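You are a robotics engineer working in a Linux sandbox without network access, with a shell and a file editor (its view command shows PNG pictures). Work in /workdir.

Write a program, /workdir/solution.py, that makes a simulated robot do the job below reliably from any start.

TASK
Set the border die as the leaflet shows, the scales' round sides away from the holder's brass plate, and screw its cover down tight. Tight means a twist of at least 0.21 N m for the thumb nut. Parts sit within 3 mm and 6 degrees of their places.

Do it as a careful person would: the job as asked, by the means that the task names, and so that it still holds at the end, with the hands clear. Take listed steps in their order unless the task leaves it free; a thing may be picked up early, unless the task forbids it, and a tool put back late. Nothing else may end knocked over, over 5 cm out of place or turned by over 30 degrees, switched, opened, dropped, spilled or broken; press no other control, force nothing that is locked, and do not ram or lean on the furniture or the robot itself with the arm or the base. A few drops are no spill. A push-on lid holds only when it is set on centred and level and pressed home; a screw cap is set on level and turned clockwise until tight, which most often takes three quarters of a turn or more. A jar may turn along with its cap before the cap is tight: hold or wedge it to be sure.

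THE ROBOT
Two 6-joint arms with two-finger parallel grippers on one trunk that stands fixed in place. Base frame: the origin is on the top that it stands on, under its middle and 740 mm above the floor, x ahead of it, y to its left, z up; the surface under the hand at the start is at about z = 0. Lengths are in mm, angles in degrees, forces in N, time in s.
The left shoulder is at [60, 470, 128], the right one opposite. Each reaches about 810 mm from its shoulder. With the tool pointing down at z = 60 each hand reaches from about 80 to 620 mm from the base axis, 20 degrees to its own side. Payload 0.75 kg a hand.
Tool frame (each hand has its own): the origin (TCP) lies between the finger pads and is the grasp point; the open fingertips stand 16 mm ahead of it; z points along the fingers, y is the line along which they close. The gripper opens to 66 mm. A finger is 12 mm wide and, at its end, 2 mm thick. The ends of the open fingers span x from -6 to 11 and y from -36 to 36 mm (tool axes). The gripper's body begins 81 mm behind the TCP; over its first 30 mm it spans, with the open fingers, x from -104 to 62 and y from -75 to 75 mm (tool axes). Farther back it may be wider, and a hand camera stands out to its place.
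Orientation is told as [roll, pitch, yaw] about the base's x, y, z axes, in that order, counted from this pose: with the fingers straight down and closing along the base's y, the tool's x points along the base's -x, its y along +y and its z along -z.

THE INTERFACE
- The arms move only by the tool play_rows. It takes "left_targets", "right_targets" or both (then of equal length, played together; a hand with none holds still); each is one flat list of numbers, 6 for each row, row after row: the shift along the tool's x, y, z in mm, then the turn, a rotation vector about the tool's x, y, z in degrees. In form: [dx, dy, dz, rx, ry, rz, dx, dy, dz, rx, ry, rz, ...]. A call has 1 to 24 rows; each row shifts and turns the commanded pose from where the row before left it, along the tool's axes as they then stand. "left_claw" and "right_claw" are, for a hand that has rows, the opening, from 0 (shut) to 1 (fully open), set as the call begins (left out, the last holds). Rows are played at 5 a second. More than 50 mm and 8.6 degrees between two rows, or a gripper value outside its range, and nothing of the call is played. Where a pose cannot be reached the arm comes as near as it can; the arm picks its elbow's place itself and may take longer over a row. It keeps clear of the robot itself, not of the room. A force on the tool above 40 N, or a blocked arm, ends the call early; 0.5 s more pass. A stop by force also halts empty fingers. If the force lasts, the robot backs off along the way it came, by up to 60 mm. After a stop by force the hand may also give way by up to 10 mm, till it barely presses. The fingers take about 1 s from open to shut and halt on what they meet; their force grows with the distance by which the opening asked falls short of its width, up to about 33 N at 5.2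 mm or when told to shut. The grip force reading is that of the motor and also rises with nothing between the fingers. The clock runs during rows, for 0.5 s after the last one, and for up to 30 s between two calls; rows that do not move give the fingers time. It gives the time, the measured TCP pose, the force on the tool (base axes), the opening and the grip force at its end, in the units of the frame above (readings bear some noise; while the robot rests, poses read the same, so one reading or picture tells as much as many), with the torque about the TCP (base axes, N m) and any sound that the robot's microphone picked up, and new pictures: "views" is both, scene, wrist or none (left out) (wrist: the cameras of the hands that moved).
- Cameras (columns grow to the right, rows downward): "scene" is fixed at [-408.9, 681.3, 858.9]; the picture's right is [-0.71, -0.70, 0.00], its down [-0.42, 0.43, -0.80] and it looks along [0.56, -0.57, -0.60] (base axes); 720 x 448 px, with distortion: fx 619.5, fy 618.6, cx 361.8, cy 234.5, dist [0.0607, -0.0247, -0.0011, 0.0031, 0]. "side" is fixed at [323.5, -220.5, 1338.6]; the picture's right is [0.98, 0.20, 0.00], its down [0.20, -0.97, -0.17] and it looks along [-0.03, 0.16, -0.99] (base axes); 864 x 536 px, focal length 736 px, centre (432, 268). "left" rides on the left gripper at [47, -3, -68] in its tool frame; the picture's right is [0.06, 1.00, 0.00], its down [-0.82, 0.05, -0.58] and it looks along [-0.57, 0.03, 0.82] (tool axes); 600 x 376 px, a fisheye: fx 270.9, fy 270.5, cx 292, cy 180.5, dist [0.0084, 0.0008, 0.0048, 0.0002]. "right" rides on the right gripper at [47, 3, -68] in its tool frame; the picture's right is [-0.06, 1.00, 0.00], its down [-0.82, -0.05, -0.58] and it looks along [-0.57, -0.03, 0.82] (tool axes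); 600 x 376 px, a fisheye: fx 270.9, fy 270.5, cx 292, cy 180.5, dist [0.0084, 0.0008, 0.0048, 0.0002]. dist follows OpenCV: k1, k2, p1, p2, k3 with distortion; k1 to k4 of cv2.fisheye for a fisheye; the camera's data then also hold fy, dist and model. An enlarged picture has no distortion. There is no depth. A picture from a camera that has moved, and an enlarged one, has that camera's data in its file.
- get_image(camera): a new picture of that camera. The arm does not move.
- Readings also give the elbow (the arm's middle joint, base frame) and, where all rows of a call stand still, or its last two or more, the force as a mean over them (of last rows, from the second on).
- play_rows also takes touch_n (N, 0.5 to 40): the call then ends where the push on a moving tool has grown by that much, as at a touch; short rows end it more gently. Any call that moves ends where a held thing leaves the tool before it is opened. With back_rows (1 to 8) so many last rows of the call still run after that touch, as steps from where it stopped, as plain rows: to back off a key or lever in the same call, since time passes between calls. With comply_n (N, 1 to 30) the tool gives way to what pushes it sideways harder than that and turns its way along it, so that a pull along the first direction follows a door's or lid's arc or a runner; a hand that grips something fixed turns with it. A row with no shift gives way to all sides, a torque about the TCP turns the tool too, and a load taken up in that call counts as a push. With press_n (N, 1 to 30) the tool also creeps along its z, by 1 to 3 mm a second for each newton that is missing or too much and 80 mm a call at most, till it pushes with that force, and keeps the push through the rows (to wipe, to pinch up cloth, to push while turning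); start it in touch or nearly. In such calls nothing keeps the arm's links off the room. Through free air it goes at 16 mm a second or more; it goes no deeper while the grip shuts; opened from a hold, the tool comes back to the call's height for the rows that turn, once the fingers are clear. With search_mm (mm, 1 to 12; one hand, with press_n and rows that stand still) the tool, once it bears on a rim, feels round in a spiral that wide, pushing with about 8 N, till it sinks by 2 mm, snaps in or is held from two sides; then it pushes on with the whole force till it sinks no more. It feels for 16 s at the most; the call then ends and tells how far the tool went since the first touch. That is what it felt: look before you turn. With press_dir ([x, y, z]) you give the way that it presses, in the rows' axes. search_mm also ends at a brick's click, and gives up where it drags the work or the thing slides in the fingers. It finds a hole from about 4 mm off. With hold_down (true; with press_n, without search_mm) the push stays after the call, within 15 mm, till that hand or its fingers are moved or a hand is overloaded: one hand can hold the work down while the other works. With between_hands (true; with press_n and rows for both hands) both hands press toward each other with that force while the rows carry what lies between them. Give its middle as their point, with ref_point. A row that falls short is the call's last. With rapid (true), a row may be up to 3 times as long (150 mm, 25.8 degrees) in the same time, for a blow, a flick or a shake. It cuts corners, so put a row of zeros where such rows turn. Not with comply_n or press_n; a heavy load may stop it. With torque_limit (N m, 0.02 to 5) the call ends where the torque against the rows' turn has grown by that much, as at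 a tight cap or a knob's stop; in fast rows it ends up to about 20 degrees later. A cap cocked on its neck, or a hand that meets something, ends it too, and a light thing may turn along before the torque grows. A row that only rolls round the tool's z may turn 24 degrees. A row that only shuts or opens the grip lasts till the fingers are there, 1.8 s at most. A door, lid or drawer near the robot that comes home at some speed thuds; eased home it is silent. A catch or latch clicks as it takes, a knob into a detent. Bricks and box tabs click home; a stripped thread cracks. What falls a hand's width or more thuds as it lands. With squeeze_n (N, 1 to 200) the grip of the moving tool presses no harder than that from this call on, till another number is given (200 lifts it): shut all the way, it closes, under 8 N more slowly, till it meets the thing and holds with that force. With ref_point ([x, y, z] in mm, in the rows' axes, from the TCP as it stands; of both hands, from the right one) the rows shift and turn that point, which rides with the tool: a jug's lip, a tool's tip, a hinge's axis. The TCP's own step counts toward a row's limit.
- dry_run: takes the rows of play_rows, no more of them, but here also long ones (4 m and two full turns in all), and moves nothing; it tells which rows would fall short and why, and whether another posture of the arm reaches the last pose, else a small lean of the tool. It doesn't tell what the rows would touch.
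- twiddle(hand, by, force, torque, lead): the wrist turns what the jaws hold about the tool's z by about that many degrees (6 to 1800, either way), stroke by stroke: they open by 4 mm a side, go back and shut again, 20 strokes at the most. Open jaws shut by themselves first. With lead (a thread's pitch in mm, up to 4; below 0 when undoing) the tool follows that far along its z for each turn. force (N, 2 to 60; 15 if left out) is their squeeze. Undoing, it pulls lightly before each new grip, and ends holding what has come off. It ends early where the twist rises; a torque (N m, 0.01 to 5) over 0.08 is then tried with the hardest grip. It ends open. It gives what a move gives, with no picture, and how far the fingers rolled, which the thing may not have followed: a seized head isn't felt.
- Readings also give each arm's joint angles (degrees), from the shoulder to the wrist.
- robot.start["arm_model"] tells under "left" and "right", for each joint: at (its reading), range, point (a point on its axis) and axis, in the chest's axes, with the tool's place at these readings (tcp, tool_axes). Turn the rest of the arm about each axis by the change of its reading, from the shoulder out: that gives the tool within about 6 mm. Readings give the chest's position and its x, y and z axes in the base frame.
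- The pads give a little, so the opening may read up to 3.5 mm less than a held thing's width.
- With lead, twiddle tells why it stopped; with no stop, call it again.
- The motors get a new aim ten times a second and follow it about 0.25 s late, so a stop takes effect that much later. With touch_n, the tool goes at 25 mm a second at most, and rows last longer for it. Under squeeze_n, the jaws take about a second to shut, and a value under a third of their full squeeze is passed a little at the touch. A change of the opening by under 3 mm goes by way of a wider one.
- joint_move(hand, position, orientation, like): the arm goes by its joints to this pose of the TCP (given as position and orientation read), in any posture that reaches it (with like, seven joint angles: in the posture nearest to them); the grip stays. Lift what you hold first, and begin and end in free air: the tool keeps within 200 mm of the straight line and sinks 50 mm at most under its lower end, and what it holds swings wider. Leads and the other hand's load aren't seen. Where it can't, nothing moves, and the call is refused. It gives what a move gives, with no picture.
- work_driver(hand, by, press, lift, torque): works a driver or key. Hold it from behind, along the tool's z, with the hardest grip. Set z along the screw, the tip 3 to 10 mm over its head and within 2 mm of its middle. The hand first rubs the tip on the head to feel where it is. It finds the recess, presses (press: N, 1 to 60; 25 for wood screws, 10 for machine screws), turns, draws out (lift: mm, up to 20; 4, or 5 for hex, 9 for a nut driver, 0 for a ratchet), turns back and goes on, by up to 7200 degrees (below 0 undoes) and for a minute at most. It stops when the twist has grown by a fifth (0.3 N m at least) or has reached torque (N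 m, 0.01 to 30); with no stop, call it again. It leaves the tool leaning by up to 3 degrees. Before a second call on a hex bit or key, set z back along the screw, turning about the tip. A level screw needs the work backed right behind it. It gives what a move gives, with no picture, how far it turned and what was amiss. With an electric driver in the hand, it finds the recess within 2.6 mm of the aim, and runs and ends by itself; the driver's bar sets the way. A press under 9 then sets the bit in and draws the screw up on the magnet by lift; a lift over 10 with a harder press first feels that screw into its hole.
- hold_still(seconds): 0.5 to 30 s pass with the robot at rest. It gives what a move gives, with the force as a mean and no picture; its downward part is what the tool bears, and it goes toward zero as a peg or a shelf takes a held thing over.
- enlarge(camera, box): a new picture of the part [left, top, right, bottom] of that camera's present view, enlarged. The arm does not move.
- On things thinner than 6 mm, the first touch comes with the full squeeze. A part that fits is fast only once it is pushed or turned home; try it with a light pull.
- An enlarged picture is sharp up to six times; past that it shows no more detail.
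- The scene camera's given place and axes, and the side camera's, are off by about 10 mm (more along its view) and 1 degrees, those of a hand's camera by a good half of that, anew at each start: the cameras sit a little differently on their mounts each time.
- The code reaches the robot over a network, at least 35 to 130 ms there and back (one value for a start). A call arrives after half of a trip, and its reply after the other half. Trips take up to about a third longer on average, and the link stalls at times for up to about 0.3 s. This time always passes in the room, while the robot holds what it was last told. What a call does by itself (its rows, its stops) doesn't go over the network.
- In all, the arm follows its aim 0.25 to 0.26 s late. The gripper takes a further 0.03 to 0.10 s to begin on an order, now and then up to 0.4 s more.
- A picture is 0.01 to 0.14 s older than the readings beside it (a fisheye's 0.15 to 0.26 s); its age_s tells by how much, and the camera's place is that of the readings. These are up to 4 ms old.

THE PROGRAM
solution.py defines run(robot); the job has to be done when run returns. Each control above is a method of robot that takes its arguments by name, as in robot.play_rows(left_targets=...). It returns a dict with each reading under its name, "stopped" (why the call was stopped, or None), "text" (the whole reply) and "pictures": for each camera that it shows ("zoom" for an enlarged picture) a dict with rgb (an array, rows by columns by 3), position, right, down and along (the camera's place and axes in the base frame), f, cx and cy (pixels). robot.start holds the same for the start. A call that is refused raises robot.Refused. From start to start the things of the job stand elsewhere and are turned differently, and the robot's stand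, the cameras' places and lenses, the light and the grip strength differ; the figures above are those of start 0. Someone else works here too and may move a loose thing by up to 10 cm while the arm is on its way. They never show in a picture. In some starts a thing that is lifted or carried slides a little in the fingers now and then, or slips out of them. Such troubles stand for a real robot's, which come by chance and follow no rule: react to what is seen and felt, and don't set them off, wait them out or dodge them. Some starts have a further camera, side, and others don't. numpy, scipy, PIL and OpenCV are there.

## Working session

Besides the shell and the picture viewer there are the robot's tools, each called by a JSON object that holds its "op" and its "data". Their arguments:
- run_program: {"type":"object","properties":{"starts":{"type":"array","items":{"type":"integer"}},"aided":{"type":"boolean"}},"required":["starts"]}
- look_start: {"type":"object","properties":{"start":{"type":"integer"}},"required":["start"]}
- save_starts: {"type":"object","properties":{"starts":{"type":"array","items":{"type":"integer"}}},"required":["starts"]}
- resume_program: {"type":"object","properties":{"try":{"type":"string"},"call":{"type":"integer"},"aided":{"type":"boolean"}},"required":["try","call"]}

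Start 0 reads:
t: 0.0
left_position: [336.8, 104.5, 225.6]
left_orientation: [1.1, 0.8, -0.4]
left_force: [0.7, -0.3, 0.1]
left_torque: [0.01, -0.02, 0.06]
left_width: 65.9
left_gripper_force: 0.1
left_joint angles: [52.8, 21.6, 0.0, 60.7, 0.0, 99.1, 52.4]
left_elbow: [160.1, 337.9, 385.0]
right_position: [310.1, -167.5, 226.7]
right_orientation: [-1.0, 0.9, 0.4]
right_force: [0.1, 0.8, -0.3]
right_torque: [0.01, -0.03, 0.01]
right_width: 65.9
right_gripper_force: 0.1
right_joint angles: [50.4, 7.3, 0.0, 81.1, 0.1, 92.9, 50.0]
right_elbow: [122.0, -394.9, 418.0]
chest position: [-0.0, 0.1, 128.0]
chest axes: [[1.0, 0.0, 0.0], [0.0, 1.0, 0.0], [0.0, 0.0, 1.0]]
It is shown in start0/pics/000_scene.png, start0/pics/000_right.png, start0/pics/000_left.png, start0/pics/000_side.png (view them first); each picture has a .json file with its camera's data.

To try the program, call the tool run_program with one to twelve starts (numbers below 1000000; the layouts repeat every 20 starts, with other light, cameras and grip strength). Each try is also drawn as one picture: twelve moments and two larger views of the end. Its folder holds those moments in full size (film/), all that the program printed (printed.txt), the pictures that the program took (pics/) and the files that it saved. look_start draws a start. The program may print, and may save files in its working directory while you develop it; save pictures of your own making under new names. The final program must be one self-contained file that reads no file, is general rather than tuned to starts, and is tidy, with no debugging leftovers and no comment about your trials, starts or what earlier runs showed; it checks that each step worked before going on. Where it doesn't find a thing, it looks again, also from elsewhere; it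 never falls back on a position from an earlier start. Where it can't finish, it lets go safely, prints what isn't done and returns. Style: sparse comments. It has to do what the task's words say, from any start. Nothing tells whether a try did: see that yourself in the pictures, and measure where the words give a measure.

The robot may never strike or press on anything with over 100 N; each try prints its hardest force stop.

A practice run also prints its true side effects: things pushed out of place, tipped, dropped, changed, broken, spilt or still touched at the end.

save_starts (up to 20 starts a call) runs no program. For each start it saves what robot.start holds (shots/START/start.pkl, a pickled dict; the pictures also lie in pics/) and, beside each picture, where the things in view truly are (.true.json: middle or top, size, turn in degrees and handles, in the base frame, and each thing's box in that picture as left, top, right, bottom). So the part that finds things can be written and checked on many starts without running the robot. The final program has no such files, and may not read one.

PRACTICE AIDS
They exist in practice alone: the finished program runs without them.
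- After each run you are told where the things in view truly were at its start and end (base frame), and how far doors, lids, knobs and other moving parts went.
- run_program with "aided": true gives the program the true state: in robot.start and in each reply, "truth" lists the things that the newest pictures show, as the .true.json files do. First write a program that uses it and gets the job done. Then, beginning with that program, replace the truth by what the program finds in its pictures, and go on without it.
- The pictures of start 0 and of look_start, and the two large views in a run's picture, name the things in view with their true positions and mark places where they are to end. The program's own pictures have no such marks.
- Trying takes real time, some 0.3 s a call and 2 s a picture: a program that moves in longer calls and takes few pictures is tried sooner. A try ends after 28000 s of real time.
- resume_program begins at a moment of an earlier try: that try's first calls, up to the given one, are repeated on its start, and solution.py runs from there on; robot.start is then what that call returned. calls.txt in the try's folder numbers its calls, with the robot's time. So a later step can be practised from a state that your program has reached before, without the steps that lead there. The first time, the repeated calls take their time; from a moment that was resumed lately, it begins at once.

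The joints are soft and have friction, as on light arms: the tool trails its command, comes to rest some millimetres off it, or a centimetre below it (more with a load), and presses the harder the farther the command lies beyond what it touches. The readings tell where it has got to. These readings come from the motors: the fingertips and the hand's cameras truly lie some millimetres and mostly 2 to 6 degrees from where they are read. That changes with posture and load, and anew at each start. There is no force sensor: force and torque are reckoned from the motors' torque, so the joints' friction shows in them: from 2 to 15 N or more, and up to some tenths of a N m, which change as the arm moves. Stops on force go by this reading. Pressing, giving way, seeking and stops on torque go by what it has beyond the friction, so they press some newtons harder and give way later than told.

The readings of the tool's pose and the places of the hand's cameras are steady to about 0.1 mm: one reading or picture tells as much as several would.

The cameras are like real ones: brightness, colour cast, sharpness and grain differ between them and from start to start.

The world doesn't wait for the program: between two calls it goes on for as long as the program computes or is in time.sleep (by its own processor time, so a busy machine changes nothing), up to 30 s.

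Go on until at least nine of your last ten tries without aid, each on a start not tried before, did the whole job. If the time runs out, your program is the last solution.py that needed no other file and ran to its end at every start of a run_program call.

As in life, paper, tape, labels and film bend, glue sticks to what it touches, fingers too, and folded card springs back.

```bash
cd /workdir; ls -laR . | head -50; cat start0/pics/*.json; nproc; free -g; python3 -V; pip list 2>/dev/null
```

```text
.:
total 16
drwxr-xr-x  4 agent agent 4096 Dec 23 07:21 .
drwxr-xr-x 22 root  root  4096 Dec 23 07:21 ..
drwxr-xr-x  2 agent agent 4096 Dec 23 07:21 pics
drwxr-xr-x  3 agent agent 4096 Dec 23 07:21 start0

./pics:
total 8
drwxr-xr-x 2 agent agent 4096 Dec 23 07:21 .
drwxr-xr-x 4 agent agent 4096 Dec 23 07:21 ..

./start0:
total 12
drwxr-xr-x 3 agent agent 4096 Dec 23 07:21 .
drwxr-xr-x 4 agent agent 4096 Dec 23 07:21 ..
drwxr-xr-x 2 agent agent 4096 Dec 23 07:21 pics

./start0/pics:
total 1932
drwxr-xr-x 2 agent agent   4096 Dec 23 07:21 .
drwxr-xr-x 3 agent agent   4096 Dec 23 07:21 ..
-rw-r--r-- 1 agent agent    268 Jan  1  1970 000_left.json
-rw-r--r-- 1 agent agent 336302 Jan  1  1970 000_left.png
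-rw-r--r-- 1 agent agent    273 Jan  1  1970 000_right.json
-rw-r--r-- 1 agent agent 327737 Jan  1  1970 000_right.png
-rw-r--r-- 1 agent agent    275 Jan  1  1970 000_scene.json
-rw-r--r-- 1 agent agent 530462 Jan  1  1970 000_scene.png
-rw-r--r-- 1 agent agent    194 Jan  1  1970 000_side.json
-rw-r--r-- 1 agent agent 748596 Jan  1  1970 000_side.png
{"position": [289.6, 100.1, 294.7], "right": [-0.0521, 0.9985, 0.0189], "down": [0.8251, 0.0325, 0.564], "along": [0.5626, 0.045, -0.8255], "f": 270.9, "cx": 292.0, "cy": 180.5, "fy": 270.5, "dist": [0.0084, 0.0008, 0.0048, 0.0002], "model": "fisheye", "age_s": 0.173}{"position": [264.8, -163.4, 295.2], "right": [0.0547, 0.9983, -0.0189], "down": [0.8256, -0.0345, 0.5632], "along": [0.5616, -0.0463, -0.8261], "f": 270.9, "cx": 292.0, "cy": 180.5, "fy": 270.5, "dist": [0.0084, 0.0008, 0.0048, 0.0002], "model": "fisheye", "age_s": 0.194}{"position": [-408.9, 681.3, 858.9], "right": [-0.7144, -0.6997, 0.0], "down": [-0.4175, 0.4262, -0.8025], "along": [0.5615, -0.5734, -0.5966], "f": 619.5, "cx": 361.8, "cy": 234.5, "fy": 618.6, "dist": [0.0607, -0.0247, -0.0011, 0.0031, 0], "model": "radial", "age_s": 0.03}{"position": [323.5, -220.5, 1338.6], "right": [0.9797, 0.2004, 0.0], "down": [0.1976, -0.966, -0.1665], "along": [-0.0334, 0.1631, -0.986], "f": 736.3, "cx": 432.0, "cy": 268.0, "age_s": 0.016}2
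               total        used        free      shared  buff/cache   available
Mem:               3           0           3           0           0           3
Swap:              0           0           0
Python 3.13.15
```

View /workdir/start0/pics/000_scene.png

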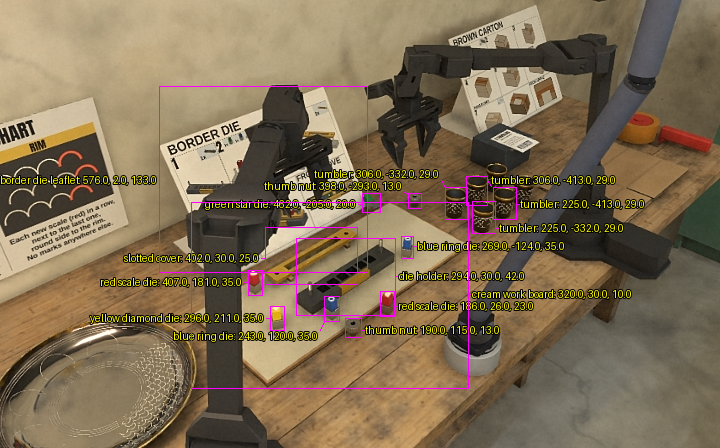

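View /workdir/start0/pics/000_right.png

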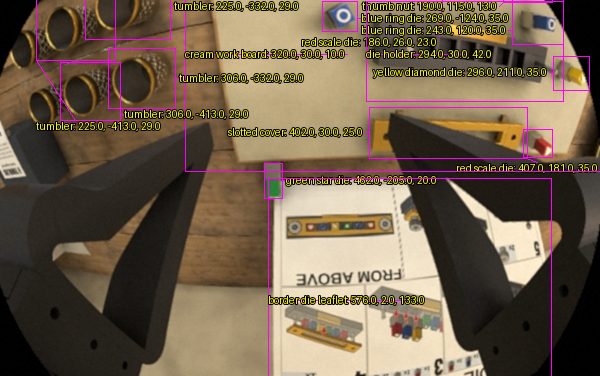

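View /workdir/start0/pics/000_left.png

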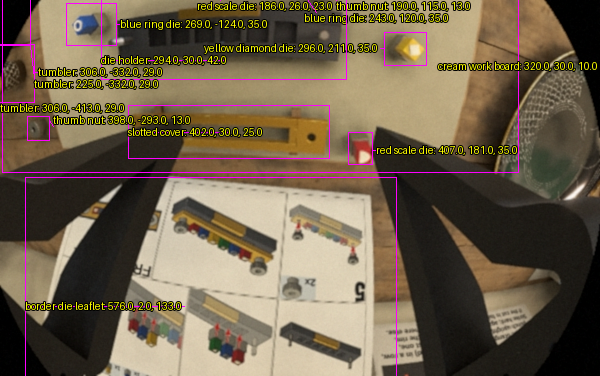

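View /workdir/start0/pics/000_side.png

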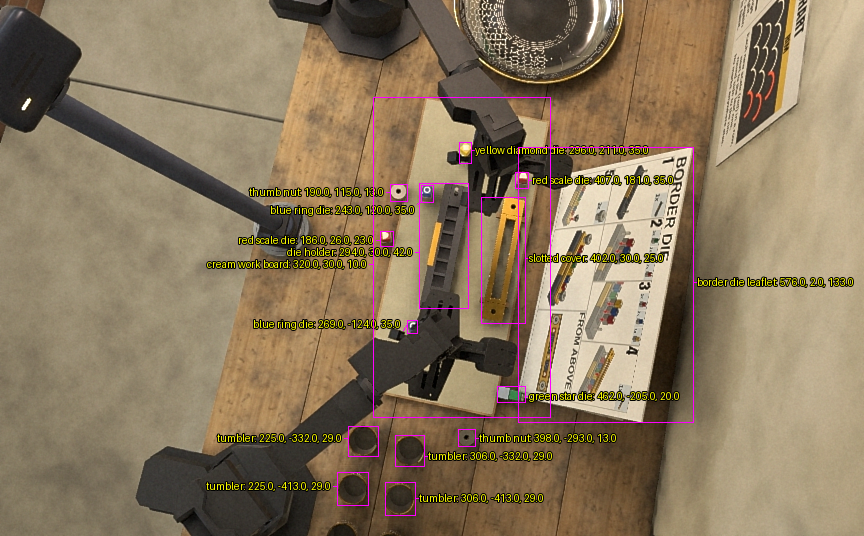

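{"op": "save_starts", "data": {"starts": [0,1,2,3,4,5,6,7,8,9,10,11,12,13,14,15,16,17,18,19]}}

```text
shots/0: start.pkl, pics/000_scene.true.json, pics/000_right.true.json, pics/000_left.true.json, pics/000_side.true.json
shots/1: start.pkl, pics/000_scene.true.json, pics/000_right.true.json, pics/000_left.true.json, pics/000_side.true.json
shots/2: start.pkl, pics/000_scene.true.json, pics/000_right.true.json, pics/000_left.true.json, pics/000_side.true.json
shots/3: start.pkl, pics/000_scene.true.json, pics/000_right.true.json, pics/000_left.true.json, pics/000_side.true.json
shots/4: start.pkl, pics/000_scene.true.json, pics/000_right.true.json, pics/000_left.true.json, pics/000_side.true.json
shots/5: start.pkl, pics/000_scene.true.json, pics/000_right.true.json, pics/000_left.true.json, pics/000_side.true.json
shots/6: start.pkl, pics/000_scene.true.json, pics/000_right.true.json, pics/000_left.true.json, pics/000_side.true.json
shots/7: start.pkl, pics/000_scene.true.json, pics/000_right.true.json, pics/000_left.true.json, pics/000_side.true.json
shots/8: start.pkl, pics/000_scene.true.json, pics/000_right.true.json, pics/000_left.true.json, pics/000_side.true.json
shots/9: start.pkl, pics/000_scene.true.json, pics/000_right.true.json, pics/000_left.true.json, pics/000_side.true.json
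shots/10: start.pkl, pics/000_scene.true.json, pics/000_right.true.json, pics/000_left.true.json, pics/000_side.true.json
shots/11: start.pkl, pics/000_scene.true.json, pics/000_right.true.json, pics/000_left.true.json, pics/000_side.true.json
shots/12: start.pkl, pics/000_scene.true.json, pics/000_right.true.json, pics/000_left.true.json, pics/000_side.true.json
shots/13: start.pkl, pics/000_scene.true.json, pics/000_right.true.json, pics/000_left.true.json, pics/000_side.true.json
shots/14: start.pkl, pics/000_scene.true.json, pics/000_right.true.json, pics/000_left.true.json, pics/000_side.true.json
shots/15: start.pkl, pics/000_scene.true.json, pics/000_right.true.json, pics/000_left.true.json, pics/000_side.true.json
shots/16: start.pkl, pics/000_scene.true.json, pics/000_right.true.json, pics/000_left.true.json, pics/000_side.true.json
shots/17: start.pkl, pics/000_scene.true.json, pics/000_right.true.json, pics/000_left.true.json, pics/000_side.true.json
shots/18: start.pkl, pics/000_scene.true.json, pics/000_right.true.json, pics/000_left.true.json, pics/000_side.true.json
shots/19: start.pkl, pics/000_scene.true.json, pics/000_right.true.json, pics/000_left.true.json, pics/000_side.true.json
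```

```bash
cd /workdir; ls -R shots | head -40; python3 -c "
import cv2, numpy, scipy, PIL; print(cv2.__version__, numpy.__version__, scipy.__version__, PIL.__version__)"; python3 -c "import matplotlib"; python3 -c "import torch"; python3 -c "import sklearn"; which gcc g++ cc
```

```text
shots:
0
1
10
11
12
13
14
15
16
17
18
19
2
3
4
5
6
7
8
9

shots/0:
pics
start.pkl

shots/0/pics:
000_left.json
000_left.png
000_left.true.json
000_right.json
000_right.png
000_right.true.json
000_scene.json
000_scene.png
000_scene.true.json
000_side.json
000_side.png
000_side.true.json

4.12.0 2.3.5 1.16.1 12.3.0Traceback (most recent call last):
  File "<string>", line 1, in <module>
    import matplotlib
ModuleNotFoundError: No module named 'matplotlib'
Traceback (most recent call last):
  File "<string>", line 1, in <module>
    import torch
ModuleNotFoundError: No module named 'torch'
Traceback (most recent call last):
  File "<string>", line 1, in <module>
    import sklearn
ModuleNotFoundError: No module named 'sklearn'
which: no gcc in (/usr/local/sbin:/usr/local/bin:/usr/sbin:/usr/bin:/sbin:/bin)
which: no g++ in (/usr/local/sbin:/usr/local/bin:/usr/sbin:/usr/bin:/sbin:/bin)
which: no cc in (/usr/local/sbin:/usr/local/bin:/usr/sbin:/usr/bin:/sbin:/bin)
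```

```bash
cd /workdir; cat shots/0/pics/000_side.true.json; echo; python3 -c "
import pickle,numpy as np
s=pickle.load(open('shots/0/start.pkl','rb'))
for k,v in s.items():
    if k=='pictures':
        for c,p in v.items():
            print(c,{a:(b if a!='rgb' else b.shape) for a,b in p.items()})
    else: print(k,':',v)
"
```

```text
{"time_s": 0.0, "things": [{"name": "red scale die", "centre": [186.0, 26.0, 23.0], "size": [20.0, 20.0, 46.0], "yaw": -72.0, "tilt": 0, "foot_top_z": [0.0, 46.0], "box": [380, 231, 393, 246]}, {"name": "blue ring die", "centre": [269.0, -124.0, 35.0], "size": [20.0, 20.0, 46.0], "yaw": 119.0, "tilt": 0, "foot_top_z": [12.0, 58.0], "box": [407, 320, 417, 333]}, {"name": "green star die", "centre": [462.0, -205.0, 20.0], "size": [20.0, 20.0, 46.0], "yaw": -91.0, "tilt": 60, "foot_top_z": [0.0, 40.0], "box": [497, 386, 525, 402]}, {"name": "yellow diamond die", "centre": [296.0, 211.0, 35.0], "size": [20.0, 20.0, 46.0], "yaw": 150.0, "tilt": 0, "foot_top_z": [12.0, 58.0], "box": [459, 142, 471, 163]}, {"name": "blue ring die", "centre": [243.0, 120.0, 35.0], "size": [20.0, 20.0, 46.0], "yaw": 4.0, "tilt": 0, "foot_top_z": [12.0, 58.0], "box": [421, 185, 433, 202]}, {"name": "red scale die", "centre": [407.0, 181.0, 35.0], "size": [20.0, 20.0, 46.0], "yaw": 7.0, "tilt": 0, "foot_top_z": [12.0, 58.0], "box": [515, 172, 528, 188]}, {"name": "slotted cover", "centre": [402.0, 30.0, 25.0], "size": [228.0, 38.0, 9.0], "yaw": -90.0, "tilt": 0, "foot_top_z": [20.0, 29.0], "box": [481, 197, 525, 323]}, {"name": "thumb nut", "centre": [190.0, 115.0, 13.0], "size": [30.0, 30.0, 26.0], "yaw": 112.0, "tilt": 0, "foot_top_z": [0.0, 26.0], "box": [390, 184, 407, 201]}, {"name": "thumb nut", "centre": [398.0, -293.0, 13.0], "size": [30.0, 30.0, 26.0],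 "yaw": -54.0, "tilt": 0, "foot_top_z": [0.0, 26.0], "box": [458, 429, 475, 446]}, {"name": "die holder", "centre": [294.0, 30.0, 42.0], "size": [232.0, 50.0, 59.0], "yaw": -90.0, "tilt": 0, "foot_top_z": [12.0, 71.0], "box": [419, 183, 468, 308]}, {"name": "cream work board", "centre": [320.0, 30.0, 10.0], "size": [560.0, 240.0, 20.0], "yaw": -90.0, "tilt": 0, "foot_top_z": [0.0, 20.0], "box": [373, 97, 550, 417]}, {"name": "tumbler", "centre": [306.0, -332.0, 29.0], "size": [49.0, 47.0, 58.0], "yaw": -90.0, "tilt": 0, "foot_top_z": [0.0, 58.0], "box": [395, 435, 424, 466]}, {"name": "tumbler", "centre": [225.0, -332.0, 29.0], "size": [49.0, 47.0, 58.0], "yaw": -90.0, "tilt": 0, "foot_top_z": [0.0, 58.0], "box": [348, 426, 378, 456]}, {"name": "border die leaflet", "centre": [576.0, 2.0, 133.0], "size": [420.0, 193.0, 265.0], "yaw": -92.0, "tilt": 0, "foot_top_z": [0.0, 265.0], "box": [518, 147, 693, 422]}, {"name": "tumbler", "centre": [306.0, -413.0, 29.0], "size": [49.0, 47.0, 58.0], "yaw": -90.0, "tilt": 0, "foot_top_z": [0.0, 58.0], "box": [385, 482, 415, 515]}, {"name": "tumbler", "centre": [225.0, -413.0, 29.0], "size": [49.0, 47.0, 58.0], "yaw": -90.0, "tilt": 0, "foot_top_z": [0.0, 58.0], "box": [337, 472, 368, 505]}]}
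stopped : None
text : t: 0.0
left_position: [336.8, 104.5, 225.6]
left_orientation: [1.1, 0.8, -0.4]
left_force: [0.7, -0.3, 0.1]
left_torque: [0.01, -0.02, 0.06]
left_width: 65.9
left_gripper_force: 0.1
left_joint angles: [52.8, 21.6, 0.0, 60.7, 0.0, 99.1, 52.4]
left_elbow: [160.1, 337.9, 385.0]
right_position: [310.1, -167.5, 226.7]
right_orientation: [-1.0, 0.9, 0.4]
right_force: [0.1, 0.8, -0.3]
right_torque: [0.01, -0.03, 0.01]
right_width: 65.9
right_gripper_force: 0.1
right_joint angles: [50.4, 7.3, 0.0, 81.1, 0.1, 92.9, 50.0]
right_elbow: [122.0, -394.9, 418.0]
chest position: [-0.0, 0.1, 128.0]
chest axes: [[1.0, 0.0, 0.0], [0.0, 1.0, 0.0], [0.0, 0.0, 1.0]]
t : 0.0
left_position : [336.8, 104.5, 225.6]
left_orientation : [1.1, 0.8, -0.4]
left_force : [0.7, -0.3, 0.1]
left_torque : [0.01, -0.02, 0.06]
left_width : 65.9
left_gripper_force : 0.1
left_joint angles : [52.8, 21.6, 0.0, 60.7, 0.0, 99.1, 52.4]
left_elbow : [160.1, 337.9, 385.0]
right_position : [310.1, -167.5, 226.7]
right_orientation : [-1.0, 0.9, 0.4]
right_force : [0.1, 0.8, -0.3]
right_torque : [0.01, -0.03, 0.01]
right_width : 65.9
right_gripper_force : 0.1
right_joint angles : [50.4, 7.3, 0.0, 81.1, 0.1, 92.9, 50.0]
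right_elbow : [122.0, -394.9, 418.0]
chest position : [-0.0, 0.1, 128.0]
chest axes : [[1.0, 0.0, 0.0], [0.0, 1.0, 0.0], [0.0, 0.0, 1.0]]
scene {'position': array([-408.9,  681.3,  858.9]), 'right': array([-0.7144, -0.6997,  0.    ]), 'down': array([-0.4175,  0.4262, -0.8025]), 'along': array([ 0.5615, -0.5734, -0.5966]), 'f': 619.5, 'cx': 361.8, 'cy': 234.5, 'fy': 618.6, 'dist': array([ 0.0607, -0.0247, -0.0011,  0.0031,  0.    ]), 'model': 'radial', 'age_s': 0.03, 'rgb': (448, 720, 3)}
right {'position': array([ 264.8, -163.4,  295.2]), 'right': array([ 0.0547,  0.9983, -0.0189]), 'down': array([ 0.8256, -0.0345,  0.5632]), 'along': array([ 0.5616, -0.0463, -0.8261]), 'f': 270.9, 'cx': 292.0, 'cy': 180.5, 'fy': 270.5, 'dist': array([0.0084, 0.0008, 0.0048, 0.0002]), 'model': 'fisheye', 'age_s': 0.194, 'rgb': (376, 600, 3)}
left {'position': array([289.6, 100.1, 294.7]), 'right': array([-0.0521,  0.9985,  0.0189]), 'down': array([0.8251, 0.0325, 0.564 ]), 'along': array([ 0.5626,  0.045 , -0.8255]), 'f': 270.9, 'cx': 292.0, 'cy': 180.5, 'fy': 270.5, 'dist': array([0.0084, 0.0008, 0.0048, 0.0002]), 'model': 'fisheye', 'age_s': 0.173, 'rgb': (376, 600, 3)}
side {'position': array([ 323.5, -220.5, 1338.6]), 'right': array([0.9797, 0.2004, 0.    ]), 'down': array([ 0.1976, -0.966 , -0.1665]), 'along': array([-0.0334,  0.1631, -0.986 ]), 'f': 736.3, 'cx': 432.0, 'cy': 268.0, 'age_s': 0.016, 'rgb': (536, 864, 3)}
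arm_model : {'left': {'at': [52.84, 21.61, 0.0, 60.68, 0.01, 99.08, 52.43], 'range': [[-175.0, 175.0], [-104.0, 70.0], [0.0, 0.0], [2.0, 178.0], [-175.0, 175.0], [-105.0, 126.0], [-175.0, 175.0]], 'point': [[60.0, 470.0, -48.0], [60.0, 470.0, 0.0], [60.0, 470.0, 0.0], [160.2, 337.8, 257.0], [279.9, 179.9, 283.9], [339.8, 100.9, 297.3], [338.3, 102.9, 192.6]], 'axis': [[0.0, 0.0, -1.0], [0.7969, 0.6041, 0.0], [0.0, 0.0, 0.0], [0.7969, 0.6041, 0.0], [-0.5986, 0.7897, -0.1342], [0.7969, 0.6041, -0.0001], [0.0145, -0.0189, 0.9997]], 'slides': [False, False, False, False, False, False, False], 'tcp': [336.9, 104.7, 97.6], 'tool_axes': [[-0.9999, 0.0062, 0.0139], [0.0065, 0.9998, 0.0189], [-0.0137, 0.0189, -0.9997]]}, 'right': {'at': [50.37, 7.33, 0.0, 81.09, 0.06, 92.91, 49.97], 'range': [[-175.0, 175.0], [-104.0, 70.0], [0.0, 0.0], [2.0, 178.0], [-175.0, 175.0], [-105.0, 126.0], [-175.0, 175.0]], 'point': [[60.0, -470.0, -48.0], [60.0, -470.0, 0.0], [60.0, -470.0, 0.0], [122.1, -395.0, 290.0], [249.6, -241.0, 295.5], [313.4, -164.0, 298.2], [311.7, -165.9, 193.5]], 'axis': [[0.0, 0.0, 1.0], [-0.7702, 0.6378, 0.0], [0.0, 0.0, 0.0], [-0.7702, 0.6378, 0.0], [0.6376, 0.7699, 0.0274], [-0.7702, 0.6378, 0.001], [-0.0157, -0.0173, -0.9997]], 'slides': [False, False, False, False, False, False, False], 'tcp': [310.3, -167.5, 98.5], 'tool_axes': [[-0.9999, -0.0061, 0.015], [-0.0064, 0.9998, -0.0172], [-0.0149, -0.0173, -0.9997]]}}
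```

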